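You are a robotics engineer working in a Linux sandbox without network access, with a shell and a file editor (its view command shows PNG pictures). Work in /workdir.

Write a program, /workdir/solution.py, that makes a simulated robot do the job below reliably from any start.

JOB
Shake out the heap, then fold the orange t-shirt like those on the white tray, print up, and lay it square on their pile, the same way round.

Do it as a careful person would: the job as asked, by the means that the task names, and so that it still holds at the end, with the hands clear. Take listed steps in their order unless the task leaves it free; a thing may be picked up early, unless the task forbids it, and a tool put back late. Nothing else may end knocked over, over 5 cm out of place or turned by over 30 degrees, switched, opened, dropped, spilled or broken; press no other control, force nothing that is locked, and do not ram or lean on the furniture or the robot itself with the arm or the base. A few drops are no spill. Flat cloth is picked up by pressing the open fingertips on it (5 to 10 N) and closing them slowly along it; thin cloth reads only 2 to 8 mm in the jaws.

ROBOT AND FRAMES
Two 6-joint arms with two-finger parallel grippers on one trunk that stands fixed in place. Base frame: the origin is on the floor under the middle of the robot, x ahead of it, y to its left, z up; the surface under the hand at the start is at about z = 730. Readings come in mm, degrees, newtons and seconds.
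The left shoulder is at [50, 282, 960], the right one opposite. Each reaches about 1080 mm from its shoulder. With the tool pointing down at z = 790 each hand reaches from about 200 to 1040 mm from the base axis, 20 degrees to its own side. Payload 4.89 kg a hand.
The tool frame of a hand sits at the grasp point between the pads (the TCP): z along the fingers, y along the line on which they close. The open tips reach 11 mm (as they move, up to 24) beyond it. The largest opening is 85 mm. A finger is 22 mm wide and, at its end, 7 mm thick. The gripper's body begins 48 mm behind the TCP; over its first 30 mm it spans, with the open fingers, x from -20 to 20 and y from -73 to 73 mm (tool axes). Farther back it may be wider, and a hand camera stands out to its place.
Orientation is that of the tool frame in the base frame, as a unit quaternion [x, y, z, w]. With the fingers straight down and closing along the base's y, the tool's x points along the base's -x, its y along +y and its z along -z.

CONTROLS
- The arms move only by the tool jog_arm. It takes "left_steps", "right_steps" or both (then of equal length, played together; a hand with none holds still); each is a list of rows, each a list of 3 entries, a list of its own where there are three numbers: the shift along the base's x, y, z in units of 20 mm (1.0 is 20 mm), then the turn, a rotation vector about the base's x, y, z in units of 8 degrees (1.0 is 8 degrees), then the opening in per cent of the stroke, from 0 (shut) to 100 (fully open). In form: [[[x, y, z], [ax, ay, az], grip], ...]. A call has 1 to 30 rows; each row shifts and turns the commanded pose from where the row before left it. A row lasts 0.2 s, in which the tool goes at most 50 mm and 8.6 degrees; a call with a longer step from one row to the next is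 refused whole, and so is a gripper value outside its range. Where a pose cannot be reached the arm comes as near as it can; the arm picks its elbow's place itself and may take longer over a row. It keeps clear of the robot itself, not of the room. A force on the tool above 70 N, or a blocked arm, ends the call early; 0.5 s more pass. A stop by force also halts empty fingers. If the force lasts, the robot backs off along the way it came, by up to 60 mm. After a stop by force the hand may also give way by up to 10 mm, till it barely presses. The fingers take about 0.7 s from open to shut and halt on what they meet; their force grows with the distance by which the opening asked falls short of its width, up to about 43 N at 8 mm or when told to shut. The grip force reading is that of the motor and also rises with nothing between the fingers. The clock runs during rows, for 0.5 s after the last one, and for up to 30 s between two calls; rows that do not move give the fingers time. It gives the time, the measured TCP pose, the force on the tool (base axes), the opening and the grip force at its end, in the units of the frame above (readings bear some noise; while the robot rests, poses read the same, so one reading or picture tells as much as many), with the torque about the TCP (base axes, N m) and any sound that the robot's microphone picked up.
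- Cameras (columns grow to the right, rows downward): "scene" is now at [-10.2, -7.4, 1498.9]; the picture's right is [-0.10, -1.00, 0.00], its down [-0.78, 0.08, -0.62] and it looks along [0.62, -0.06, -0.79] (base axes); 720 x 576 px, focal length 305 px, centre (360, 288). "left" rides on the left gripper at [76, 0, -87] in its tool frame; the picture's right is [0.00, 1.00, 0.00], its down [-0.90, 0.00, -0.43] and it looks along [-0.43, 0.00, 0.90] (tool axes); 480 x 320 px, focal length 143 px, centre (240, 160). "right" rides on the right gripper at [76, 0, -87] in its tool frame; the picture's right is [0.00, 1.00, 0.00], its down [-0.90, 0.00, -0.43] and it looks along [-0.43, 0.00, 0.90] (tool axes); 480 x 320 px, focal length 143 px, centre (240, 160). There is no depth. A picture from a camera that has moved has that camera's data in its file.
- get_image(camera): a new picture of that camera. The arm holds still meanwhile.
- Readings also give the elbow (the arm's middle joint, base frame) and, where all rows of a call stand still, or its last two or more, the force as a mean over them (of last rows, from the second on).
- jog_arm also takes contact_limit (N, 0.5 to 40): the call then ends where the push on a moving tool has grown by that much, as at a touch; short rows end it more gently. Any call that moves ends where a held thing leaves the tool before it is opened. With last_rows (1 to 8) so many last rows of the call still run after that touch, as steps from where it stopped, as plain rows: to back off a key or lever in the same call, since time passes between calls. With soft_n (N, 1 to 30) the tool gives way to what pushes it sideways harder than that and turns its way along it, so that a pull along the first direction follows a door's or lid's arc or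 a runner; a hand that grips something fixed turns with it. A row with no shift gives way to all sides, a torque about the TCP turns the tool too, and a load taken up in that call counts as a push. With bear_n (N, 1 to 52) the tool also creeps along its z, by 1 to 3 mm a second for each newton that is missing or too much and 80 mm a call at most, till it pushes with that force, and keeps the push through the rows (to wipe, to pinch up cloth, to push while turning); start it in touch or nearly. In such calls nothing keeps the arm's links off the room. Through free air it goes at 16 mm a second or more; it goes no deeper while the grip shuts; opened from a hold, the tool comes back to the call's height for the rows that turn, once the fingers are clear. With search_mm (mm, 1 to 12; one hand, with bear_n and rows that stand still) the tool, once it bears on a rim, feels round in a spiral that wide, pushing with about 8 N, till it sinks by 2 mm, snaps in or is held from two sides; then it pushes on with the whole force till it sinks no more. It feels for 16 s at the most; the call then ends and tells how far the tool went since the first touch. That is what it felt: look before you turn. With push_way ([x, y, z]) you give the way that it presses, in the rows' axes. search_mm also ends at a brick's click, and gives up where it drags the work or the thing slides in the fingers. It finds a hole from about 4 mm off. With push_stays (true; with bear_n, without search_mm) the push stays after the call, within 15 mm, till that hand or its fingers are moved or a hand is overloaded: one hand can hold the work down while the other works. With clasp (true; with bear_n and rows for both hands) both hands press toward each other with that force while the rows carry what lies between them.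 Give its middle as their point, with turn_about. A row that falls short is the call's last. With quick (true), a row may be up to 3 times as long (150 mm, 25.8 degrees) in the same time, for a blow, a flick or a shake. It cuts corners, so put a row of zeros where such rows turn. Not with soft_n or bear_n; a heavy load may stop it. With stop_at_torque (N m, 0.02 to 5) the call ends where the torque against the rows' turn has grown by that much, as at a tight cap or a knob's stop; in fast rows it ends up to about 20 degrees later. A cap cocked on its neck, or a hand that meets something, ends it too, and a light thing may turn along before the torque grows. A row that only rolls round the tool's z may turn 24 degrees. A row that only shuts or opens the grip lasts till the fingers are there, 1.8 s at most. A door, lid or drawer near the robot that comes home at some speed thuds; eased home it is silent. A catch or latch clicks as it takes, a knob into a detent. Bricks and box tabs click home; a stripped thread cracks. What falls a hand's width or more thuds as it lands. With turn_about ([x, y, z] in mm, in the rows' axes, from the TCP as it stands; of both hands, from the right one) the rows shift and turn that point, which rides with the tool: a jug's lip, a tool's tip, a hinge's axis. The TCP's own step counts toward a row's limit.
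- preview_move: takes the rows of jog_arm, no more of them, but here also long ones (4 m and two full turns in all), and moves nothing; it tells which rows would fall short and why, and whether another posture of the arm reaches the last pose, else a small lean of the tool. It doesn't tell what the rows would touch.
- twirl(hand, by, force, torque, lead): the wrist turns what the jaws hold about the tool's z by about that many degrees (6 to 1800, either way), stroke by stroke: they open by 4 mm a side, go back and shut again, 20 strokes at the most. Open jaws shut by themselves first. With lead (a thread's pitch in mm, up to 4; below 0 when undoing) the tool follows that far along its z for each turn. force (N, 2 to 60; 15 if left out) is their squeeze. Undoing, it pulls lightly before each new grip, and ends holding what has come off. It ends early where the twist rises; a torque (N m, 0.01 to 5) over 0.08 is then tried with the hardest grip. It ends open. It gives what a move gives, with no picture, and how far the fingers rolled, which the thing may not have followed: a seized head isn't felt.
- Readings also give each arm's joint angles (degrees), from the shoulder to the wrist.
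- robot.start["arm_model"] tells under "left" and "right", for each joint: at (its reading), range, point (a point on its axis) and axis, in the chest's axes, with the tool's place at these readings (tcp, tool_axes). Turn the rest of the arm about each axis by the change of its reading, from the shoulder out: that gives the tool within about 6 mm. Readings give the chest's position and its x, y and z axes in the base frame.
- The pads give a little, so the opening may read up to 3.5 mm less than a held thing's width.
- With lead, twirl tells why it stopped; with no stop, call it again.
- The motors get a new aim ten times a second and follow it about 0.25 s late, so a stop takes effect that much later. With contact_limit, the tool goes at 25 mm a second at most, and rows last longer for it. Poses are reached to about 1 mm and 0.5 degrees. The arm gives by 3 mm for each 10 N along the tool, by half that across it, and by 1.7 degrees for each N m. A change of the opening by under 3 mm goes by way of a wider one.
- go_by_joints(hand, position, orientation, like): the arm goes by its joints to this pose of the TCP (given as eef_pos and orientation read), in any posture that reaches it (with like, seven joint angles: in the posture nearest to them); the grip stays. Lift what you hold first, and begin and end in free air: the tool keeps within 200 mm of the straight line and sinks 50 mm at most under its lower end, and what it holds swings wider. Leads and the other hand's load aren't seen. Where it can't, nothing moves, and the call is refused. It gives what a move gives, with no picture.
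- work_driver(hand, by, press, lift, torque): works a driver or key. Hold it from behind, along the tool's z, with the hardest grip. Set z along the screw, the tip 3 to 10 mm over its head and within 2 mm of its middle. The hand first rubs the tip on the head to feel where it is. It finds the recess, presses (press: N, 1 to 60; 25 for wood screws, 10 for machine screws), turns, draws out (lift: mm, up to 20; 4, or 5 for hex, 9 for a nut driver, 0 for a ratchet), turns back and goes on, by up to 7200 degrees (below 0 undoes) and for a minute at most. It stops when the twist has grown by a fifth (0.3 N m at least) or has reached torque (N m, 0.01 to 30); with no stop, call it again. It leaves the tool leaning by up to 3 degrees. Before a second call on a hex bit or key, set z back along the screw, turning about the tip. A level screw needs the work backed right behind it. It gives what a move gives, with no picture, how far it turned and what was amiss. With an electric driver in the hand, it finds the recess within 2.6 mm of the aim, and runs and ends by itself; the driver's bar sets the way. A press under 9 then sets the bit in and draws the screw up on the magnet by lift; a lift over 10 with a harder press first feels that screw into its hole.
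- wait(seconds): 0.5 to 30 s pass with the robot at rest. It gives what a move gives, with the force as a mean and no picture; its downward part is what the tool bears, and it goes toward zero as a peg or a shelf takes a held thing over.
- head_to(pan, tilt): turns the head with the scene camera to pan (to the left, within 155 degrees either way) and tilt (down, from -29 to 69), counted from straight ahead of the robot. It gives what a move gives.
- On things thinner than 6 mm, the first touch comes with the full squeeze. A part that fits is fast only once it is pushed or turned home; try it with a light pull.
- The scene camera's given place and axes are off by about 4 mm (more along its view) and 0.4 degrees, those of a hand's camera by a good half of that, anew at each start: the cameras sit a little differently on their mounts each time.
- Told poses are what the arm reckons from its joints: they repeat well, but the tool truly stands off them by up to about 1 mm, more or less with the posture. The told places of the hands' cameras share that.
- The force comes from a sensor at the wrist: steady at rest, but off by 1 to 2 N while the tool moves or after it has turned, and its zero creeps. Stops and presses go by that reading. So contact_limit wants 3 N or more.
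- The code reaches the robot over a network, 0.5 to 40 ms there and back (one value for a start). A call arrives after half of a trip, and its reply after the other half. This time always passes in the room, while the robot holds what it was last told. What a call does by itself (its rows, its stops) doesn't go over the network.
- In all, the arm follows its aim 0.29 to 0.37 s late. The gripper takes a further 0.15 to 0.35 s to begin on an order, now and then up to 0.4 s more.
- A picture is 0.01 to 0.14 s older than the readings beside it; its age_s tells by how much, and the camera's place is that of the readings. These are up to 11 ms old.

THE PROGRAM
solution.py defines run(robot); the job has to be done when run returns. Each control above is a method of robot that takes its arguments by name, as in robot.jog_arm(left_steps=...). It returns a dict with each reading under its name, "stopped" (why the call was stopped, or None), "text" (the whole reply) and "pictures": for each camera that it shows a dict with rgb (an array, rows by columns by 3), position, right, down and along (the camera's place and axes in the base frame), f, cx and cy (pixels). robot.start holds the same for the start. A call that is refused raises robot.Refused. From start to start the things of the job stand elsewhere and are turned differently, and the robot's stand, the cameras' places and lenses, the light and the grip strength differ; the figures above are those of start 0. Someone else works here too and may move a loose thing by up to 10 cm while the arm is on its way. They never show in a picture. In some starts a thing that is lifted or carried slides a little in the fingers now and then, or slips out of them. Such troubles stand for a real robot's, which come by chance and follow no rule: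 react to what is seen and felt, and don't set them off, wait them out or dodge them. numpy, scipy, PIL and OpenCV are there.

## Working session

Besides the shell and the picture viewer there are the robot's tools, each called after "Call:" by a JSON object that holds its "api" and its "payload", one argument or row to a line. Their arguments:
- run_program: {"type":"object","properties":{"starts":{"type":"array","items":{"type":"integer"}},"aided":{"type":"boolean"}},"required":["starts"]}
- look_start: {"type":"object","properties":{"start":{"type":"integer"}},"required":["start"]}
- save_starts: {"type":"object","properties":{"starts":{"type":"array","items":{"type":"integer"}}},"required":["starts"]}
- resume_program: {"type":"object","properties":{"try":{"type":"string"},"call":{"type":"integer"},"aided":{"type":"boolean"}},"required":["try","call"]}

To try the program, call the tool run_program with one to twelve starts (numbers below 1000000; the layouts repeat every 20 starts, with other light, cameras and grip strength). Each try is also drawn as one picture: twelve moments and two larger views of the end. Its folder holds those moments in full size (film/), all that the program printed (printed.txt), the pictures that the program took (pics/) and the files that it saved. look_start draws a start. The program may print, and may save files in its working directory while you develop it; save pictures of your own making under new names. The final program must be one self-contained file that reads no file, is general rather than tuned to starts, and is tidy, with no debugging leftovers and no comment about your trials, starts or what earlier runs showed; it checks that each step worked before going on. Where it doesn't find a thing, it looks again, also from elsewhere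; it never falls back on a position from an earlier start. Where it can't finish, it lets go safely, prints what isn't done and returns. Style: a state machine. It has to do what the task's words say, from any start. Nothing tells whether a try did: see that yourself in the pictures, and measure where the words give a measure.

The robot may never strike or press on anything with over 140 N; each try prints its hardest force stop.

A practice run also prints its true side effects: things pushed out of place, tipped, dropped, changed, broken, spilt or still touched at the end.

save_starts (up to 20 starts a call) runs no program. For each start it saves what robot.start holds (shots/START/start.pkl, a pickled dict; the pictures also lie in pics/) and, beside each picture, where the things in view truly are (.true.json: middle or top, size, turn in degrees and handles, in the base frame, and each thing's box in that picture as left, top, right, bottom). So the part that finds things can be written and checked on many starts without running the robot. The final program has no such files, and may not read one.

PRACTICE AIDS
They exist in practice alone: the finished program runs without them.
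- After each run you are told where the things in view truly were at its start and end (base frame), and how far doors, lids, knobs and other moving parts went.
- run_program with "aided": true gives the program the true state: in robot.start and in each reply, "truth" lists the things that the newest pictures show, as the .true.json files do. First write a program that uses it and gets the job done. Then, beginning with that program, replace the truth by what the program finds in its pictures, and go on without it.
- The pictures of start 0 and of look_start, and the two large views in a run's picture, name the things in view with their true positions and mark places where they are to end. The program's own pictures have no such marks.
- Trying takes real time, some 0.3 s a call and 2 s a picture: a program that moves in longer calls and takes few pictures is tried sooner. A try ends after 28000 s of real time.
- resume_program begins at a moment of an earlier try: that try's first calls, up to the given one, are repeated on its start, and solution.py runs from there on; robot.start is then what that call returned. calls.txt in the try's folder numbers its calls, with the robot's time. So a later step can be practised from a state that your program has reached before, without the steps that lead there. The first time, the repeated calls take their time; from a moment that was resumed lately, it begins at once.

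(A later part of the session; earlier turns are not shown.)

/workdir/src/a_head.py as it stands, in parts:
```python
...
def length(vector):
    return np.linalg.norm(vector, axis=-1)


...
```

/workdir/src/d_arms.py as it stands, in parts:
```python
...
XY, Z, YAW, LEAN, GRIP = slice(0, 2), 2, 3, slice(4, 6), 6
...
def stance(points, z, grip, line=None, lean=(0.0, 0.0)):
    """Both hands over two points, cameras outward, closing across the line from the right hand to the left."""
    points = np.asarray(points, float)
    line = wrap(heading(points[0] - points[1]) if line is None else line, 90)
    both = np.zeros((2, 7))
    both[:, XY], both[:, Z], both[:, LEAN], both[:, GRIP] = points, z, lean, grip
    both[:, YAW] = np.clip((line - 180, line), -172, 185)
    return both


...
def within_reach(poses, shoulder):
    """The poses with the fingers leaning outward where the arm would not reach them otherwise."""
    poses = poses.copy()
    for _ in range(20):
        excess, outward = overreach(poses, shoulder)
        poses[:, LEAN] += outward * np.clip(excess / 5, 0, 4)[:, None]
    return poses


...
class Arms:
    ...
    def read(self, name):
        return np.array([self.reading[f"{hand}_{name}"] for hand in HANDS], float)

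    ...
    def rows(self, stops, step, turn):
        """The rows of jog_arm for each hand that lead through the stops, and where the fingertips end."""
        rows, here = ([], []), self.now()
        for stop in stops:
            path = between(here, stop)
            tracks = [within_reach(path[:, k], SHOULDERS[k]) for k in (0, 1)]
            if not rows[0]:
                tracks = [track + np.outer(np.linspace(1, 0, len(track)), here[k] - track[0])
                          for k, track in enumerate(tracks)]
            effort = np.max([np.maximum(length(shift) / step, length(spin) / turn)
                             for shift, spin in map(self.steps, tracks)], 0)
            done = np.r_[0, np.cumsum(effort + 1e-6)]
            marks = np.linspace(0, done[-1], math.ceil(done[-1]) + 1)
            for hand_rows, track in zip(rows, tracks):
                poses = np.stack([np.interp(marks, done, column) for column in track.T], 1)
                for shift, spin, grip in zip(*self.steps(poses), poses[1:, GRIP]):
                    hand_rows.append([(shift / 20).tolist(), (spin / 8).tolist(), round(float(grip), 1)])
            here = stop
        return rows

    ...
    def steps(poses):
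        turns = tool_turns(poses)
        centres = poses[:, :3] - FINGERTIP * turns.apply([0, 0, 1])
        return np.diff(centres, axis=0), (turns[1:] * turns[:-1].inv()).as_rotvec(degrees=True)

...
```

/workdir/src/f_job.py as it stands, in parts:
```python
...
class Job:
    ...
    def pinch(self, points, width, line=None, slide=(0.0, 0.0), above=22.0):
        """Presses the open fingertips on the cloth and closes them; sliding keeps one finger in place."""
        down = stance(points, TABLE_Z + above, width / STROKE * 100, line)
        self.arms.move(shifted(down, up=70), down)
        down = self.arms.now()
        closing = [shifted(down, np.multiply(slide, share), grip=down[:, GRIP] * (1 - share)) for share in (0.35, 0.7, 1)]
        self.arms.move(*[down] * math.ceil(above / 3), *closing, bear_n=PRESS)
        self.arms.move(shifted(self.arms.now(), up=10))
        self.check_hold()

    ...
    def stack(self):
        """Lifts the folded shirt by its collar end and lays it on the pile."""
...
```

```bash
            arms.move(opened, shifted(opened, up=max(HOVER_Z + 60 - now[:, Z].min(), 0)))
        return self.inspect if self.layout else self.survey

    def finish(self):
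        self.arms.move(PARKED)
        return None


def run(robot):
    job = Job(robot)
    state, setbacks = job.survey, 0
    while state and setbacks < 8 and job.spreads <= MOST_SPREADS:
        try:
            state = state()
        except Setback as setback:
            print(f"{state.__name__}: {setback}")
            state, setbacks = job.recover, setbacks + 1
E
cat > src/z_dbg.py <<'E'


# ===================================================================== DEBUG LAYER (experiments)
import time as _time, traceback as _tb, pickle as _pickle
_IDS = {0: 575.4, 1: 535.1, 2: 547.3, 3: 654.6, 4: 624.2, 5: 604.2, 6: 582.7, 7: 625.7, 8: 614.4, 9: 630.0, 10: 631.2, 11: 633.8, 12: 637.1, 13: 621.3, 14: 571.7, 15: 641.9, 16: 648.8, 17: 510.4, 18: 526.3, 19: 550.5}
_D = {"n": 0, "clock": 0.0, "truth": None, "pic": None, "calls": 0}


def _log(*a):
    with open("log.txt", "a") as f:
        print(_time.strftime("%X"), "t=%.1f #%d" % (_D["clock"], _D["calls"]), *a, file=f)


def _r(x):
    return np.round(np.asarray(x, float), 1).tolist()


def _draw(name, view, centre, half=(300, 330), lines=(), dots=(), text="", scale=1.0):
    im = np.ascontiguousarray(np.clip(view.rgb, 0, 255).astype(np.uint8)[..., ::-1])
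    im = cv2.resize(im, None, fx=scale, fy=scale, interpolation=cv2.INTER_CUBIC)
    px = lambda p: np.round((to_cell(p) + 0.5) * scale - 0.5).astype(np.int32)
    for l, c in lines:
        cv2.polylines(im, [px(l)], True, c, 1)
    for d, c in dots:
        cv2.circle(im, tuple(px(d).tolist()), 3, c, -1)
    c = px(centre); h = (np.array(half) / CELL * scale).astype(int)
    im = cv2.getRectSubPix(im, (2 * int(h[1]), 2 * int(h[0])), (float(c[0]), float(c[1])))[::-1, ::-1].copy()
    for k, t in enumerate(text.split("\n")):
        cv2.putText(im, t, (3, 12 + 13 * k), 0, 0.42, (255, 0, 0), 1)
    _D["n"] += 1
    cv2.imwrite("d%02d_%s.png" % (_D["n"], name), im)


def _snap(job, name, cams=("scene",)):
    for cam in cams:
        p = job.arms.robot.get_image(camera=cam)["pictures"][cam]
        _D["n"] += 1
        cv2.imwrite("d%02d_%s_%s.png" % (_D["n"], name, cam), np.ascontiguousarray(p["rgb"][..., ::-1]))


class _Stop(Exception):
    pass


class _Spy:
    def __init__(self, robot):
        self._r, self.start, self.Refused = robot, robot.start, robot.Refused

    def __getattr__(self, name):
        def call(**kw):
            out = getattr(self._r, name)(**kw)
            _D["calls"] += 1
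            _D["clock"] = out.get("clock", _D["clock"])
            if name == "get_image":
                _D["pic"] = out["pictures"][kw["camera"]]
                T = [x for x in (out.get("truth") or []) if "club" in x["name"]]
                _D["truth"] = T[0] if T else None
                _log("  pic", kw["camera"], T and {k: T[0].get(k) for k in ("own_corners", "neck", "lies_open", "top_z")})
            elif name == "jog_arm":
                _log("  jog", len(kw["left_steps"]), {k: v for k, v in kw.items() if "steps" not in k}, out["stopped"] or "",
                     *[(out[h + "_eef_pos"], out[h + "_opening"], out[h + "_wrist_force"]) for h in HANDS],
                     "TEXT " + out["text"][:300].replace("\n", " | ") if out["stopped"] or "reach" in out.get("text", "") or "short" in out.get("text", "") else "")
            return out
        return call


def _after(cls, name, hook):
    inner = getattr(cls, name)

    def outer(self, *a, **kw):
        out = inner(self, *a, **kw)
        hook(self, out, *a)
        return out
    outer.__name__ = name
    setattr(cls, name, outer)


def _before(cls, name, hook):
    inner = getattr(cls, name)

    def outer(self, *a, **kw):
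        hook(self, *a)
        return inner(self, *a, **kw)
    outer.__name__ = name
    setattr(cls, name, outer)


def _inspected(job, out):
    fit = job.shirt
    text = "%d/%d ov %.2f fol %.2f hem %.2f %.2f\nA %d logo %d %s" % (_D["id"], job.spreads, fit.overlap, fit.followed.mean(), fit.share("hem", -1), fit.share("hem", 1), fit.patch.area / 1000, fit.patch.logo is not None, out.__name__)
    _log("INSPECT", text.replace("\n", " "), _r(fit.frame.origin), round(fit.frame.angle, 1))
    dots = [(t[0], (0, 255, 0)) for t in tips_of(fit.patch)]
    if _D["truth"] and _D["truth"].get("own_corners"):
        dots += [(np.array(k[:2]), (255, 255, 255) if i < 2 else (0, 0, 0)) for i, k in enumerate(_D["truth"]["own_corners"])]
    lines = [(fit.frame.world(SHAPE), (255, 255, 0))] if fit.followed.mean() > 0.4 else []
    if out.__name__ == "shake_out":
        lines.append((job.hold.corners, (255, 0, 255)))
        dots.append((job.hold.corners[0], (255, 0, 0)))
    _draw("inspect", View(_D["pic"]), (560, 200), (340, 380), lines, dots, text, 0.8)


def _measured(job, box, near, angle, z):
    text = "%d size %s out %.0f fill %.2f" % (_D["id"], _r(box.size), box.stick_out, box.fill)
    _log("FOLDED", text, _r(box.frame.origin), box.frame.angle)
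    _draw("folded", View(_D["pic"], z), box.frame.origin, (220, 300), [(box.corners, (255, 255, 0))], (), text, 1.5)


def _piled(job, out, near):
    _log("PILE", _r(job.pile.frame.origin), round(job.pile.frame.angle, 1), _r(job.pile.size), round(job.pile_z, 1), "out %.0f" % job.pile.stick_out)


def _finished(job):
    p = job.look_over("right", job.pile.frame.origin, job.pile_z, 330, 0)
    _draw("final", View(p, job.pile_z + 14), job.pile.frame.origin, (200, 200), [(job.pile.corners, (255, 255, 0))], (), str(_D["id"]), 2.0)


def _state(name):
    def hook(job):
        _log("STATE", name)
        if _D["clock"] > _D.get("cap", 1e9) and name == "shake_out":
            raise _Stop()
    return hook


_after(Job, "inspect", _inspected)
_after(Job, "measure_folded", _measured)
_after(Job, "measure_pile", _piled)
_after(Job, "survey", lambda job, out: _log("LAYOUT", _r(job.layout.origin), _r(job.stage)))
_after(Job, "find_corners", lambda job, out, hold, *a: _log("CORNERS", _r(hold.corners), _r(out - hold.corners)))
_before(Job, "finish", _finished)
for _n in ("survey", "inspect", "shake_out", "fold_side", "fold_half", "stack", "recover", "finish"):
    _before(Job, _n, _state(_n))
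_run = run


def run(robot):
    _D["id"] = min(_IDS, key=lambda s: abs(_IDS[s] - robot.start["left_eef_pos"][0]))
    _variant(_D["id"])
    try:
        _run(_Spy(robot))
    except _Stop:
        _log("CAPPED")
    except Exception:
        _log(_tb.format_exc())
        print(_tb.format_exc()[-600:])
    _log("END")
E
cat > src/zz_var.py <<'E'


def _variant(s):
    g = globals()
    _D["cap"] = 210
    if s % 3 == 1:
        g["SHAKE"] = [(0, -140), (0, 0), (0, -140), (0, 0), (0, 0)]
    if s % 3 == 2:
        g["SHAKE"] = [(100, -100), (-60, 0), (-60, 0), (100, -100), (-60, 0), (-60, 0), (0, 0)]
    g["HEM_DEPTH"] = (35.0, 24.0)[s % 2]
    g["HEM_INSET"] = (7.0, 15.0)[s // 2 % 2]
    g["BRUSH"] = (25.0, 0.0)[s // 4 % 2]
    _log("VARIANT", s, SHAKE, HEM_DEPTH, HEM_INSET, BRUSH)


_before(Job, "lay_down", lambda job, *a: _snap(job, "hang"))
_before(Job, "let_go", lambda job, *a: _snap(job, "put", ("left", "right")) if getattr(job, "sides", None) is not None else None)
_after(Job, "fold_side", lambda job, out: job.measure_folded(job.shirt.frame.world((0, 248)), job.shirt.frame.angle, 740) if job.sides else None)
E
cat > build.sh <<'E'
#!/bin/sh
cd /workdir
if [ "$1" = final ]; then cat src/[a-f]_*.py > solution.py; else cat src/[a-f]_*.py src/z_dbg.py src/zz_var.py > solution.py; fi
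python3 -m py_compile solution.py && wc -l solution.py
E
chmod +x build.sh; ./build.sh
cat > mock.py <<'E'
"""Dry run with painted pictures: catches crashes, too long rows and unreachable poses."""
import sys,os,pickle,json,numpy as np,cv2,shutil
from scipy.spatial.transform import Rotation as Rot
sys.path.insert(0,'/workdir')
import kin
class Refused(Exception): pass
G={}
class Mock:
    Refused=Refused
    def __init__(s,start,check=True):
        s.start=pickle.load(open(f'/workdir/shots/{start}/start.pkl','rb'))
        T=json.load(open(f'/workdir/shots/{start}/pics/000_scene.true.json'))['things']
        s.pile=max([t for t in T if t['name'].startswith('folded')],key=lambda t:t['centre'][2])
        s.heap=np.array([t for t in T if 'club' in t['name']][0]['centre'][:2])
        s.st={k:v for k,v in s.start.items() if k not in('pictures','arm_model')}
        s.st['text']=''
        s.q={h:np.array(s.start[h+'_joint angles'])[kin.IDX] for h in('left','right')}
        s.check=check; s.shape=None; s.logo=None; s.job=None
        sc={k:(np.array(v) if isinstance(v,list) else v) for k,v in s.start['pictures']['scene'].items()}; s.sc=sc
        v=G['View'](sc); hp=min(v.patches(G['WHOLE_MAP']),key=lambda p:np.linalg.norm(p.centre-s.heap))
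        s.shape=hp.outline; s.bg=sc['rgb'].copy()
        m=np.zeros(s.bg.shape[:2],np.uint8); cv2.fillPoly(m,[G['project'](sc,np.c_[hp.outline,np.full(len(hp.outline),734)]).astype(np.int32)],1)
        s.bg=cv2.inpaint(s.bg,cv2.dilate(m,np.ones((15,15),np.uint8)),5,cv2.INPAINT_TELEA)
        s.extra=[]
    def jog_arm(s,left_steps=None,right_steps=None,quick=False,contact_limit=None,**kw):
        n=0
        if left_steps and right_steps: assert len(left_steps)==len(right_steps)
        s.st['stopped']=None
        if contact_limit: left_steps=left_steps[:1]; right_steps=right_steps[:1]; s.st['stopped']='contact'
        for h,rows in(('left',left_steps),('right',right_steps)):
            if not rows: continue
            json.dumps(rows)
            assert 1<=len(rows)<=30; n=len(rows)
            p=np.array(s.st[h+'_eef_pos']); r=Rot.from_quat(s.st[h+'_orientation'])
            for k,(d,a,g) in enumerate(rows):
                m=3 if quick else 1
                assert np.linalg.norm(d)*20<=50*m+1e-6,('long',d); assert np.linalg.norm(a)*8<=8.6*m+1e-6,('turn',a); assert 0<=g<=100
                p=p+np.array(d)*20; r=Rot.from_rotvec(np.array(a)*8,degrees=True)*r
                if s.check and (k%3==2 or k==n-1):
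                    s.q[h],e=kin.ik(h,p,r,s.q[h])
                    if e>2: print('   !!! UNREACHABLE call',G['_D']['calls'],h,p.round(0),round(e,1),s.q[h].round(0))
            if kw.get('bear_n'): p[2]=755
            s.st[h+'_eef_pos']=p.round(1).tolist(); s.st[h+'_orientation']=r.as_quat().tolist(); s.st[h+'_opening']=max(3.0,g*0.85)
            s.st[h+'_joint angles']=np.insert(s.q[h],2,0).tolist()
        s.st['clock']+=n*0.2+0.7
        return dict(s.st,pictures={})
    def wait(s,seconds): s.st['clock']+=seconds; return dict(s.st)
    def head_to(s,pan,tilt): return dict(s.st)
    def paint(s,p,pts,z,col):
        cv2.fillPoly(p['rgb'],[np.round(G['project'](p,np.c_[pts,np.broadcast_to(z,len(pts))])*8).astype(np.int32)],col,shift=3)
    def get_image(s,camera):
        F=G['Frame']; ring=np.array([G['unit'](a) for a in range(0,360,20)])*45
        if camera=='scene': p=dict(s.sc,rgb=s.bg.copy())
        else:
            r=Rot.from_quat(s.st[camera+'_orientation'])
            p=dict(position=np.array(s.st[camera+'_eef_pos'])+r.apply([76,0,-87]),right=r.apply([0,1,0]),down=r.apply([-.903,0,-.43]),along=r.apply([-.43,0,.903]),f=143,cx=240,cy=160,rgb=np.full((320,480,3),170,np.uint8))
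            f=F(s.pile['centre'][:2],s.pile['yaw']-90)
            s.paint(p,f.world([[-107,-122],[107,-122],[107,122],[-107,122]]),790,(200,90,30)); s.paint(p,f.world(ring+[0,28]),796,(200,200,200))
        s.paint(p,s.shape,s.z if hasattr(s,'z') else 736,(200,90,30))
        if s.logo is not None: s.paint(p,s.logo+ring,s.z if hasattr(s,'z') else 736,(200,200,200))
        return {'pictures':{camera:p},'text':'','stopped':None}
if __name__=='__main__':
  for st in sys.argv[1:]:
    shutil.rmtree('/tmp/mock',ignore_errors=True); os.makedirs('/tmp/mock'); os.chdir('/tmp/mock')
    G.clear(); exec(compile(open('/workdir/solution.py').read(),'/workdir/solution.py','exec'),G)
    m=Mock(int(st)); F=G['Frame']; S=G['SHAPE']
    def laid(job,out):
        n=job.spreads; m.logo=None
        if n==1: m.shape=job.stage+np.array([[-190,-250],[-190,250],[110,60],[100,-60]])
        elif n==2: m.shape=F(job.stage+[100,-240],100).world(S)
        else:
            m.shape=job.layout.world(S)
            if n==3: m.logo=job.layout.world((0,150))
    def side(job,out,*a):
        if not job.sides: m.shape=job.layout.world([[-107,20],[-50,0],[50,0],[107,20],[107,496],[-107,496]])
    def half(job,out): m.shape=job.layout.world([[-107,245],[107,245],[107,496],[-107,496]]); m.logo=job.layout.world((0,346))
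    def stacked(job,out):
        f=job.pile.frame; m.shape=f.world([[-107,-122],[107,-122],[107,122],[-107,122]]); m.logo=f.world((0,28)); m.z=815
    G['_after'](G['Job'],'shake_out',laid); G['_after'](G['Job'],'fold_side',side); G['_after'](G['Job'],'fold_half',half); G['_after'](G['Job'],'stack',stacked)
    G['run'](m); print('END',st,m.st['clock'])
    print(''.join(l for l in open('log.txt') if '  jog' not in l and '  pic' not in l and 'STATE' not in l))
E
time python3 mock.py 0
```

```text
953 solution.py
   !!! UNREACHABLE call 36 left [675. 437. 946.] 28.5 [ -12.   21.   95.  115.   93. -175.]
   !!! UNREACHABLE call 36 left [675. 437. 873.] 28.5 [ -12.   26.  100.  125.   93. -175.]
   !!! UNREACHABLE call 39 left [668. 432. 769.] 27.0 [ -12.   35.  105.  139.   93. -175.]
   !!! UNREACHABLE call 40 left [668. 432. 769.] 27.0 [ -12.   35.  105.  139.   93. -175.]
   !!! UNREACHABLE call 40 left [668. 432. 769.] 27.0 [ -12.   35.  105.  139.   93. -175.]
   !!! UNREACHABLE call 40 left [668. 432. 769.] 27.0 [ -12.   35.  105.  139.   93. -175.]
   !!! UNREACHABLE call 41 left [668. 432. 765.] 27.0 [ -12.   35.  105.  140.   93. -175.]
   !!! UNREACHABLE call 42 left [668. 432. 900.] 27.0 [ -12.   23.   99.  122.   93. -175.]
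   !!! UNREACHABLE call 46 left [ 606.  503. 1298.] 5.5 [ -22.   11.   55.   65.   91. -175.]
   !!! UNREACHABLE call 46 left [ 609.  508. 1298.] 24.4 [ -21.   12.   53.   65.   93. -175.]
   !!! UNREACHABLE call 46 left [ 631.  447. 1198.] 4.0 [ -16.    9.   72.   81.   90. -175.]
   !!! UNREACHABLE call 60 left [ 606.  503. 1298.] 5.5 [ -22.   11.   55.   65.   91. -175.]
   !!! UNREACHABLE call 60 left [ 609.  508. 1298.] 24.4 [ -21.   12.   53.   65.   93. -175.]
   !!! UNREACHABLE call 60 left [ 631.  447. 1198.] 4.0 [ -16.    9.   72.   81.   90. -175.]
   !!! UNREACHABLE call 88 left [535. 422. 775.] 4.8 [ -16.   22.  128.  149.   91. -175.]
   !!! UNREACHABLE call 89 left [535. 422. 775.] 4.8 [ -16.   22.  128.  149.   91. -175.]
   !!! UNREACHABLE call 89 left [535. 422. 775.] 4.8 [ -16.   22.  128.  149.   91. -175.]
   !!! UNREACHABLE call 89 left [538. 415. 775.] 2.1 [ -15.   22.  127.  149.   90. -175.]
END 0 202.90000000000003
00:19:26 t=0.0 #0 VARIANT 0 [(110, 0), (110, 0), (-110, 0), (-110, 0), (110, 0), (110, 0), (0, 0), (0, 0)] 35.0 7.0 25.0
00:19:26 t=7.3 #6 PILE [419.4, -358.5] 150.3 [216.3, 246.6] 796.2 out 1
00:19:26 t=7.3 #6 LAYOUT [445.2, 423.0] [510.0, 180.0]
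00:19:26 t=10.2 #8 INSPECT 0/0 ov 0.18 fol 0.18 hem 0.00 0.00 A 31 logo 0 shake_out [623.4, -181.2] 62.4
00:19:27 t=13.3 #11 CORNERS [[466.2, 64.2], [665.3, -71.1]] [[1.8, 2.8], [-0.6, 1.4]]
00:19:27 t=36.0 #22 INSPECT 0/1 ov 0.53 fol 0.28 hem 0.00 0.00 A 92 logo 0 shake_out [587.0, 85.9] 150.2
00:19:27 t=39.9 #25 CORNERS [[320.0, 428.2], [621.1, 241.3]] [[1.7, -0.5], [-2.5, -1.7]]
00:19:28 t=62.2 #36 INSPECT 0/2 ov 0.99 fol 1.00 hem 1.00 1.00 A 177 logo 0 shake_out [612.1, -59.9] 100.0
00:19:28 t=66.9 #39 CORNERS [[688.9, 457.2], [363.8, 400.2]] [[-5.2, -2.5], [-0.5, -2.5]]
00:19:29 t=90.4 #50 INSPECT 0/3 ov 0.99 fol 1.00 hem 1.00 1.00 A 177 logo 1 shake_out [447.5, 424.1] 289.9
00:19:29 t=94.7 #53 CORNERS [[461.6, -98.4], [771.8, 14.1]] [[0.1, 1.1], [-4.5, 1.5]]
00:19:30 t=118.8 #64 INSPECT 0/4 ov 0.99 fol 1.00 hem 1.00 1.00 A 177 logo 0 fold_side [447.5, 424.1] 289.9
00:19:30 t=122.1 #67 CORNERS [[746.8, 373.2], [771.8, 14.1]] [[-4.8, -1.5], [-3.8, 0.2]]
00:19:30 t=135.5 #76 FOLDED 0 size [330.0, 487.4] out 44 fill 0.91 [531.5, 188.6] 289.9468921236843
00:19:31 t=138.6 #79 CORNERS [[250.5, 193.0], [461.6, -98.4]] [[1.2, -1.4], [0.1, 2.1]]
00:19:31 t=152.0 #88 FOLDED 0 size [214.6, 494.3] out 1 fill 0.97 [530.8, 190.2] 289.9468921236843
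00:19:32 t=172.7 #99 PILE [419.8, -358.9] 149.8 [215.6, 245.8] 795.7 out 1
00:19:32 t=175.6 #101 FOLDED 0 size [210.8, 246.4] out 1 fill 0.99 [572.2, 74.9] 469.9468921236843
00:19:32 t=202.9 #113 END

real	0m6.959s
user	0m6.811s
sys	0m0.351s
```

```bash
cd /workdir; python3 - <<'E'
import re
s=open('src/d_arms.py').read()
s=s.replace("both[:, YAW] = np.clip((line - 180, line), -172, 185)","both[:, YAW] = line - 180, line")
s=s.replace('''    """The poses with the fingers leaning outward where the arm would not reach them otherwise."""
    poses = poses.copy()
''','''    """The poses, turned back where the wrist would meet its stop and leaning outward where the arm is too short."""
    poses, side = poses.copy(), np.sign(shoulder[1])
    out = poses[:, XY] - shoulder[:2]
    swing = -np.degrees(side * np.arctan2(out[:, 1], out[:, 0]) + np.arcsin(np.minimum(134 / length(out), 1)))
    poses[:, YAW] = side * (np.clip(swing + side * poses[:, YAW], -166, 166) - swing)
''')
s=s.replace('''            for hand_rows, track in zip(rows, tracks):
                poses = np.stack([np.interp(marks, done, column) for column in track.T], 1)
                for shift, spin, grip in zip(*self.steps(poses), poses[1:, GRIP]):
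                    hand_rows.append([(shift / 20).tolist(), (spin / 8).tolist(), round(float(grip), 1)])
''','''            for hand_rows, track, grip in zip(rows, tracks, stop[:, GRIP].round(1).tolist()):
                poses = np.stack([np.interp(marks, done, column) for column in track.T], 1)
                for shift, spin in zip(*self.steps(poses)):
                    hand_rows.append([(shift / 20).round(4).tolist(), (spin / 8).round(4).tolist(), grip])
''')
open('src/d_arms.py','w').write(s)
s=open('src/f_job.py').read()
s=s.replace("for share in (0.35, 0.7, 1)]","\n                   for share in (0.25, 0.5, 0.75, 1, 1, 1)]").replace("(1 - share)) \n","(1 - share))\n")
open('src/f_job.py','w').write(s)
E
./build.sh; for s in 0 1 2 7; do python3 mock.py $s | grep -v "^00" ; done
```

```text
957 solution.py
END 0 207.70000000000005

END 1 204.30000000000004

END 2 207.00000000000006

END 7 204.70000000000005
```

Call:
{"api": "run_program", "payload": {
  "starts": [0,1,2,3,4,5,6,7,8,9,10,11],
  "aided": true
}}

```text
start 0: the program ran to its end; ended at 238 s after 108 calls; force stops 0; side effects: club shirt is still touched; picture: runs/006_start0/film.png
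truly, at the start (base frame, mm): orange club t-shirt middle [556.0, 0.0, 765.0], its own corners (two of the hem, then the upper outer ends) [[637.0, -5.0, 732.0], [561.0, -23.0, 731.0], [539.0, 98.0, 731.0], [617.0, -73.0, 733.0]], the middle of its top edge [465.0, 53.0, 731.0], 17% lying open; folded orange t-shirt middle [419.0, -359.0, 786.0], turned -120.0 degrees; folded orange t-shirt middle [418.0, -362.0, 765.0], turned -118.0 degrees; folded orange t-shirt middle [426.0, -360.0, 744.0], turned -121.0 degrees; white shirt tray middle [422.0, -364.0, 735.0], turned -120.0 degrees; gray shirt tote middle [783.0, -435.0, 772.0], turned 97.0 degrees
truly, at the end (base frame, mm): orange club t-shirt middle [468.0, 182.0, 737.0], its own corners (two of the hem, then the upper outer ends) [[717.0, 308.0, 736.0], [669.0, 13.0, 732.0], [340.0, -19.0, 749.0], [448.0, 404.0, 738.0]], the middle of its top edge [361.0, 201.0, 737.0], 77% lying open; folded orange t-shirt middle [419.0, -359.0, 786.0], turned -120.0 degrees; folded orange t-shirt middle [418.0, -362.0, 765.0], turned -118.0 degrees; folded orange t-shirt middle [426.0, -360.0, 744.0], turned -121.0 degrees; white shirt tray middle [422.0, -364.0, 735.0], turned -120.0 degrees
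shake_out: an arm fell short
shake_out: an arm fell short
recover: an arm fell short
shake_out: an arm fell short
recover: an arm fell short
shake_out: the cloth is not where it was seen
shake_out: an arm fell short
recover: an arm fell short

start 1: the program ran to its end; ended at 228 s after 99 calls; force stops 0; side effects: club shirt is still touched; picture: runs/006_start1/film.png
truly, at the start (base frame, mm): orange club t-shirt middle [556.0, 0.0, 765.0], its own corners (two of the hem, then the upper outer ends) [[637.0, -5.0, 732.0], [561.0, -23.0, 731.0], [539.0, 98.0, 731.0], [617.0, -73.0, 733.0]], the middle of its top edge [465.0, 53.0, 731.0], 17% lying open; gray shirt tote middle [794.0, -455.0, 772.0], turned 70.0 degrees; folded orange t-shirt middle [359.0, -380.0, 786.0], turned -89.0 degrees; folded orange t-shirt middle [365.0, -385.0, 765.0], turned -88.0 degrees; folded orange t-shirt middle [367.0, -381.0, 744.0], turned -91.0 degrees
truly, at the end (base frame, mm): orange club t-shirt middle [482.0, 244.0, 737.0], its own corners (two of the hem, then the upper outer ends) [[394.0, 416.0, 762.0], [515.0, 451.0, 732.0], [733.0, 286.0, 732.0], [312.0, 14.0, 740.0]], the middle of its top edge [577.0, 66.0, 732.0], 73% lying open; folded orange t-shirt middle [359.0, -380.0, 786.0], turned -89.0 degrees; folded orange t-shirt middle [367.0, -381.0, 744.0], turned -91.0 degrees; white shirt tray middle [364.0, -383.0, 735.0], turned -90.0 degrees; folded orange t-shirt middle [365.0, -385.0, 765.0], turned -88.0 degrees
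shake_out: an arm fell short
shake_out: an arm fell short
shake_out: an arm fell short
shake_out: the cloth is not in both hands
recover: an arm fell short
shake_out: the cloth is not in both hands
shake_out: the cloth is not in both hands
shake_out: an arm fell short

start 2: the program ran to its end; ended at 237 s after 100 calls; force stops 0; side effects: none; picture: runs/006_start2/film.png
truly, at the start (base frame, mm): orange club t-shirt middle [656.0, 0.0, 765.0], its own corners (two of the hem, then the upper outer ends) [[737.0, -5.0, 732.0], [661.0, -23.0, 731.0], [639.0, 98.0, 731.0], [717.0, -73.0, 733.0]], the middle of its top edge [565.0, 53.0, 731.0], 17% lying open; folded orange t-shirt middle [517.0, -320.0, 786.0], turned -114.0 degrees; folded orange t-shirt middle [516.0, -327.0, 765.0], turned -112.0 degrees; folded orange t-shirt middle [524.0, -322.0, 744.0], turned -115.0 degrees; white shirt tray middle [520.0, -325.0, 735.0], turned -114.0 degrees
truly, at the end (base frame, mm): orange club t-shirt middle [547.0, 205.0, 735.0], its own corners (two of the hem, then the upper outer ends) [[347.0, 41.0, 744.0], [351.0, 376.0, 742.0], [670.0, 454.0, 738.0], [691.0, 9.0, 754.0]], the middle of its top edge [765.0, 201.0, 732.0], 85% lying open; folded orange t-shirt middle [517.0, -320.0, 786.0], turned -114.0 degrees; folded orange t-shirt middle [516.0, -327.0, 765.0], turned -112.0 degrees; folded orange t-shirt middle [524.0, -322.0, 744.0], turned -115.0 degrees; white shirt tray middle [520.0, -325.0, 735.0], turned -114.0 degrees
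shake_out: an arm fell short
shake_out: an arm fell short
shake_out: an arm fell short
shake_out: an arm fell short
shake_out: an arm fell short
recover: an arm fell short

start 3: the program ran to its end; ended at 217 s after 85 calls; force stops 1, the hardest at 70 N; side effects: none; picture: runs/006_start3/film.png
truly, at the start (base frame, mm): orange club t-shirt middle [556.0, -50.0, 765.0], its own corners (two of the hem, then the upper outer ends) [[637.0, -55.0, 732.0], [561.0, -73.0, 731.0], [539.0, 48.0, 731.0], [617.0, -123.0, 733.0]], the middle of its top edge [465.0, 3.0, 731.0], 17% lying open; folded orange t-shirt middle [404.0, -320.0, 786.0], turned -75.0 degrees; folded orange t-shirt middle [410.0, -321.0, 765.0], turned -73.0 degrees; folded orange t-shirt middle [414.0, -313.0, 744.0], turned -76.0 degrees; gray shirt tote middle [831.0, -478.0, 772.0], turned 96.0 degrees; white shirt tray middle [409.0, -322.0, 735.0], turned -75.0 degrees
truly, at the end (base frame, mm): orange club t-shirt middle [518.0, 237.0, 752.0], its own corners (two of the hem, then the upper outer ends) [[552.0, 395.0, 760.0], [451.0, 173.0, 774.0], [479.0, 20.0, 731.0], [548.0, 305.0, 736.0]], the middle of its top edge [520.0, 259.0, 731.0], 23% lying open; folded orange t-shirt middle [404.0, -320.0, 786.0], turned -75.0 degrees; folded orange t-shirt middle [410.0, -321.0, 765.0], turned -73.0 degrees; folded orange t-shirt middle [414.0, -313.0, 744.0], turned -76.0 degrees; white shirt tray middle [409.0, -322.0, 735.0], turned -75.0 degrees
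shake_out: the cloth is not in both hands
recover: an arm fell short
shake_out: an arm fell short
shake_out: an arm fell short
shake_out: an arm fell short
shake_out: a move was stopped: stopped in row 5 (right hand): the force on the tool passed its limit at 70 N (the readings are from after the stop); the commanded pose is now the measured one
recover: an arm fell short

start 4: the program did not end by itself; ended at 37 s after 20 calls; force stops 0; side effects: the physics blew up; club shirt is still touched; picture: runs/006_start4/film.png
truly, at the start (base frame, mm): orange club t-shirt middle [574.0, 20.0, 765.0], its own corners (two of the hem, then the upper outer ends) [[493.0, 25.0, 732.0], [569.0, 43.0, 731.0], [591.0, -78.0, 731.0], [513.0, 93.0, 733.0]], the middle of its top edge [665.0, -33.0, 731.0], 17% lying open; folded orange t-shirt middle [421.0, -310.0, 786.0], turned -71.0 degrees; folded orange t-shirt middle [427.0, -314.0, 765.0], turned -70.0 degrees; folded orange t-shirt middle [431.0, -304.0, 744.0], turned -73.0 degrees; white shirt tray middle [426.0, -311.0, 735.0], turned -71.0 degrees; gray shirt tote middle [820.0, -487.0, 772.0], turned 91.0 degrees
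shake_out: a move was stopped: stopped in row 1: the simulation cannot go on; the commanded pose is now the measured one

start 5: the program ran to its end; ended at 81 s after 60 calls; force stops 0; side effects: none; picture: runs/006_start5/film.png
truly, at the start (base frame, mm): orange club t-shirt middle [574.0, 20.0, 765.0], its own corners (two of the hem, then the upper outer ends) [[493.0, 25.0, 732.0], [569.0, 43.0, 731.0], [591.0, -78.0, 731.0], [513.0, 93.0, 733.0]], the middle of its top edge [665.0, -33.0, 731.0], 17% lying open; folded orange t-shirt middle [376.0, -357.0, 786.0], turned -100.0 degrees; folded orange t-shirt middle [377.0, -371.0, 765.0], turned -99.0 degrees; folded orange t-shirt middle [384.0, -367.0, 744.0], turned -102.0 degrees; white shirt tray middle [380.0, -361.0, 735.0], turned -100.0 degrees
truly, at the end (base frame, mm): orange club t-shirt middle [574.0, 20.0, 765.0], its own corners (two of the hem, then the upper outer ends) [[493.0, 25.0, 732.0], [569.0, 43.0, 731.0], [591.0, -78.0, 731.0], [513.0, 93.0, 733.0]], the middle of its top edge [665.0, -33.0, 731.0], 17% lying open; folded orange t-shirt middle [376.0, -357.0, 786.0], turned -100.0 degrees; folded orange t-shirt middle [377.0, -371.0, 765.0], turned -99.0 degrees; folded orange t-shirt middle [384.0, -367.0, 744.0], turned -102.0 degrees; white shirt tray middle [380.0, -361.0, 735.0], turned -100.0 degrees
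shake_out: the cloth is not where it was seen
shake_out: an arm fell short
shake_out: an arm fell short
shake_out: an arm fell short
shake_out: an arm fell short
shake_out: an arm fell short
shake_out: an arm fell short
shake_out: an arm fell short

start 6: the program ran to its end; ended at 242 s after 104 calls; force stops 0; side effects: none; picture: runs/006_start6/film.png
truly, at the start (base frame, mm): orange club t-shirt middle [574.0, 20.0, 765.0], its own corners (two of the hem, then the upper outer ends) [[493.0, 25.0, 732.0], [569.0, 43.0, 731.0], [591.0, -78.0, 731.0], [513.0, 93.0, 733.0]], the middle of its top edge [665.0, -33.0, 731.0], 17% lying open; folded orange t-shirt middle [378.0, -304.0, 786.0], turned -82.0 degrees; folded orange t-shirt middle [385.0, -305.0, 765.0], turned -81.0 degrees; folded orange t-shirt middle [390.0, -299.0, 744.0], turned -84.0 degrees; white shirt tray middle [383.0, -307.0, 735.0], turned -83.0 degrees; gray shirt tote middle [806.0, -444.0, 772.0], turned 84.0 degrees
truly, at the end (base frame, mm): orange club t-shirt middle [530.0, 186.0, 735.0], its own corners (two of the hem, then the upper outer ends) [[328.0, 367.0, 731.0], [345.0, 41.0, 733.0], [673.0, 27.0, 745.0], [627.0, 396.0, 736.0]], the middle of its top edge [741.0, 168.0, 733.0], 82% lying open; folded orange t-shirt middle [378.0, -304.0, 786.0], turned -82.0 degrees; folded orange t-shirt middle [385.0, -305.0, 765.0], turned -81.0 degrees; folded orange t-shirt middle [390.0, -299.0, 744.0], turned -84.0 degrees; white shirt tray middle [383.0, -307.0, 735.0], turned -83.0 degrees
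shake_out: an arm fell short
shake_out: an arm fell short
shake_out: an arm fell short
shake_out: an arm fell short

start 7: the program ran to its end; ended at 71 s after 39 calls; force stops 0; side effects: none; picture: runs/006_start7/film.png
truly, at the start (base frame, mm): orange club t-shirt middle [674.0, -80.0, 765.0], its own corners (two of the hem, then the upper outer ends) [[593.0, -75.0, 732.0], [669.0, -57.0, 731.0], [691.0, -178.0, 731.0], [613.0, -7.0, 733.0]], the middle of its top edge [765.0, -133.0, 731.0], 17% lying open; folded orange t-shirt middle [490.0, -389.0, 786.0], turned -70.0 degrees; folded orange t-shirt middle [496.0, -394.0, 765.0], turned -69.0 degrees; folded orange t-shirt middle [500.0, -384.0, 744.0], turned -71.0 degrees; white shirt tray middle [495.0, -390.0, 735.0], turned -70.0 degrees; gray shirt tote middle [883.0, -555.0, 772.0], turned 76.0 degrees
truly, at the end (base frame, mm): orange club t-shirt middle [674.0, -80.0, 765.0], its own corners (two of the hem, then the upper outer ends) [[593.0, -75.0, 732.0], [669.0, -57.0, 731.0], [691.0, -178.0, 731.0], [613.0, -7.0, 733.0]], the middle of its top edge [765.0, -133.0, 731.0], 17% lying open
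shake_out: the cloth is not where it was seen
shake_out: a move was stopped: stopped in row 14 (left hand): the arm was blocked (arm near the other arm); the commanded pose is now the measured one
shake_out: a move was stopped: stopped in row 14 (left hand): the arm was blocked (arm near the other arm); the commanded pose is now the measured one
shake_out: a move was stopped: stopped in row 13 (left hand): the arm was blocked (arm near the other arm); the commanded pose is now the measured one
shake_out: a move was stopped: stopped in row 14 (left hand): the arm was blocked (arm near the other arm); the commanded pose is now the measured one
shake_out: a move was stopped: stopped in row 14 (left hand): the arm was blocked (arm near the other arm); the commanded pose is now the measured one
shake_out: a move was stopped: stopped in row 14 (left hand): the arm was blocked (arm near the other arm); the commanded pose is now the measured one
shake_out: a move was stopped: stopped in row 14 (left hand): the arm was blocked (arm near the other arm); the commanded pose is now the measured one

start 8: the program ran to its end; ended at 136 s after 59 calls; force stops 0; side effects: none; picture: runs/006_start8/film.png
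truly, at the start (base frame, mm): orange club t-shirt middle [556.0, 0.0, 765.0], its own corners (two of the hem, then the upper outer ends) [[637.0, -4.0, 732.0], [561.0, -23.0, 731.0], [539.0, 98.0, 731.0], [617.0, -73.0, 733.0]], the middle of its top edge [465.0, 53.0, 731.0], 17% lying open; gray shirt tote middle [793.0, -467.0, 772.0], turned 76.0 degrees; folded orange t-shirt middle [386.0, -367.0, 786.0], turned -73.0 degrees; folded orange t-shirt middle [392.0, -369.0, 765.0], turned -72.0 degrees; folded orange t-shirt middle [396.0, -359.0, 744.0], turned -75.0 degrees; white shirt tray middle [391.0, -368.0, 735.0], turned -73.0 degrees
truly, at the end (base frame, mm): orange club t-shirt middle [550.0, 193.0, 736.0], its own corners (two of the hem, then the upper outer ends) [[304.0, 79.0, 732.0], [311.0, 349.0, 741.0], [688.0, 366.0, 763.0], [635.0, 6.0, 738.0]], the middle of its top edge [758.0, 199.0, 732.0], 84% lying open
shake_out: an arm fell short
shake_out: an arm fell short
shake_out: an arm fell short
shake_out: an arm fell short
shake_out: an arm fell short
shake_out: an arm fell short
shake_out: an arm fell short
shake_out: an arm fell short

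start 9: the program ran to its end; ended at 101 s after 51 calls; force stops 0; side effects: none; picture: runs/006_start9/film.png
truly, at the start (base frame, mm): orange club t-shirt middle [574.0, 20.0, 765.0], its own corners (two of the hem, then the upper outer ends) [[493.0, 25.0, 732.0], [569.0, 43.0, 731.0], [591.0, -78.0, 731.0], [513.0, 93.0, 733.0]], the middle of its top edge [665.0, -33.0, 731.0], 17% lying open; folded orange t-shirt middle [372.0, -366.0, 786.0], turned -84.0 degrees; folded orange t-shirt middle [378.0, -367.0, 765.0], turned -82.0 degrees; folded orange t-shirt middle [384.0, -362.0, 744.0], turned -85.0 degrees; white shirt tray middle [377.0, -369.0, 735.0], turned -84.0 degrees; gray shirt tote middle [822.0, -393.0, 772.0], turned 98.0 degrees
truly, at the end (base frame, mm): orange club t-shirt middle [572.0, 21.0, 759.0], its own corners (two of the hem, then the upper outer ends) [[492.0, 20.0, 732.0], [567.0, 42.0, 732.0], [590.0, -78.0, 731.0], [516.0, 102.0, 734.0]], the middle of its top edge [665.0, -31.0, 732.0], 18% lying open
shake_out: a move was refused: the controller broke the call off; the robot may have moved
recover: an arm fell short
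shake_out: the cloth is not in both hands
shake_out: the cloth is not where it was seen
shake_out: the cloth is not where it was seen
shake_out: the cloth is not where it was seen
shake_out: the cloth is not where it was seen
shake_out: an arm fell short

start 10: the program ran to its end; ended at 231 s after 100 calls; force stops 0; side effects: none; picture: runs/006_start10/film.png
truly, at the start (base frame, mm): orange club t-shirt middle [574.0, 20.0, 765.0], its own corners (two of the hem, then the upper outer ends) [[493.0, 25.0, 732.0], [569.0, 43.0, 731.0], [591.0, -78.0, 731.0], [513.0, 93.0, 733.0]], the middle of its top edge [665.0, -33.0, 731.0], 17% lying open; folded orange t-shirt middle [398.0, -358.0, 786.0], turned -107.0 degrees; folded orange t-shirt middle [399.0, -371.0, 765.0], turned -105.0 degrees; folded orange t-shirt middle [406.0, -364.0, 744.0], turned -108.0 degrees; white shirt tray middle [402.0, -362.0, 735.0], turned -107.0 degrees
truly, at the end (base frame, mm): orange club t-shirt middle [550.0, 194.0, 738.0], its own corners (two of the hem, then the upper outer ends) [[308.0, 65.0, 734.0], [342.0, 328.0, 732.0], [643.0, 341.0, 731.0], [681.0, 92.0, 744.0]], the middle of its top edge [747.0, 195.0, 741.0], 79% lying open; folded orange t-shirt middle [398.0, -358.0, 786.0], turned -107.0 degrees; folded orange t-shirt middle [399.0, -371.0, 765.0], turned -105.0 degrees; folded orange t-shirt middle [406.0, -364.0, 744.0], turned -108.0 degrees; white shirt tray middle [402.0, -362.0, 735.0], turned -107.0 degrees
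shake_out: an arm fell short
shake_out: an arm fell short
shake_out: an arm fell short
shake_out: an arm fell short
shake_out: an arm fell short
recover: an arm fell short

start 11: the program ran to its end; ended at 221 s after 95 calls; force stops 0; side effects: none; picture: runs/006_start11/film.png
truly, at the start (base frame, mm): orange club t-shirt middle [556.0, 0.0, 765.0], its own corners (two of the hem, then the upper outer ends) [[637.0, -5.0, 732.0], [561.0, -23.0, 731.0], [539.0, 98.0, 731.0], [617.0, -73.0, 733.0]], the middle of its top edge [465.0, 53.0, 731.0], 17% lying open; folded orange t-shirt middle [416.0, -327.0, 786.0], turned -110.0 degrees; folded orange t-shirt middle [416.0, -337.0, 765.0], turned -109.0 degrees; folded orange t-shirt middle [423.0, -331.0, 744.0], turned -112.0 degrees; white shirt tray middle [420.0, -332.0, 735.0], turned -111.0 degrees
truly, at the end (base frame, mm): orange club t-shirt middle [551.0, 198.0, 734.0], its own corners (two of the hem, then the upper outer ends) [[346.0, 374.0, 746.0], [339.0, 35.0, 740.0], [680.0, -60.0, 735.0], [697.0, 375.0, 740.0]], the middle of its top edge [761.0, 197.0, 732.0], 90% lying open; folded orange t-shirt middle [416.0, -327.0, 786.0], turned -110.0 degrees; folded orange t-shirt middle [416.0, -337.0, 765.0], turned -109.0 degrees; folded orange t-shirt middle [423.0, -331.0, 744.0], turned -112.0 degrees; white shirt tray middle [420.0, -332.0, 735.0], turned -111.0 degrees
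shake_out: an arm fell short
shake_out: an arm fell short
shake_out: an arm fell short
shake_out: an arm fell short
shake_out: the cloth is not in both hands
shake_out: an arm fell short
recover: an arm fell short
```

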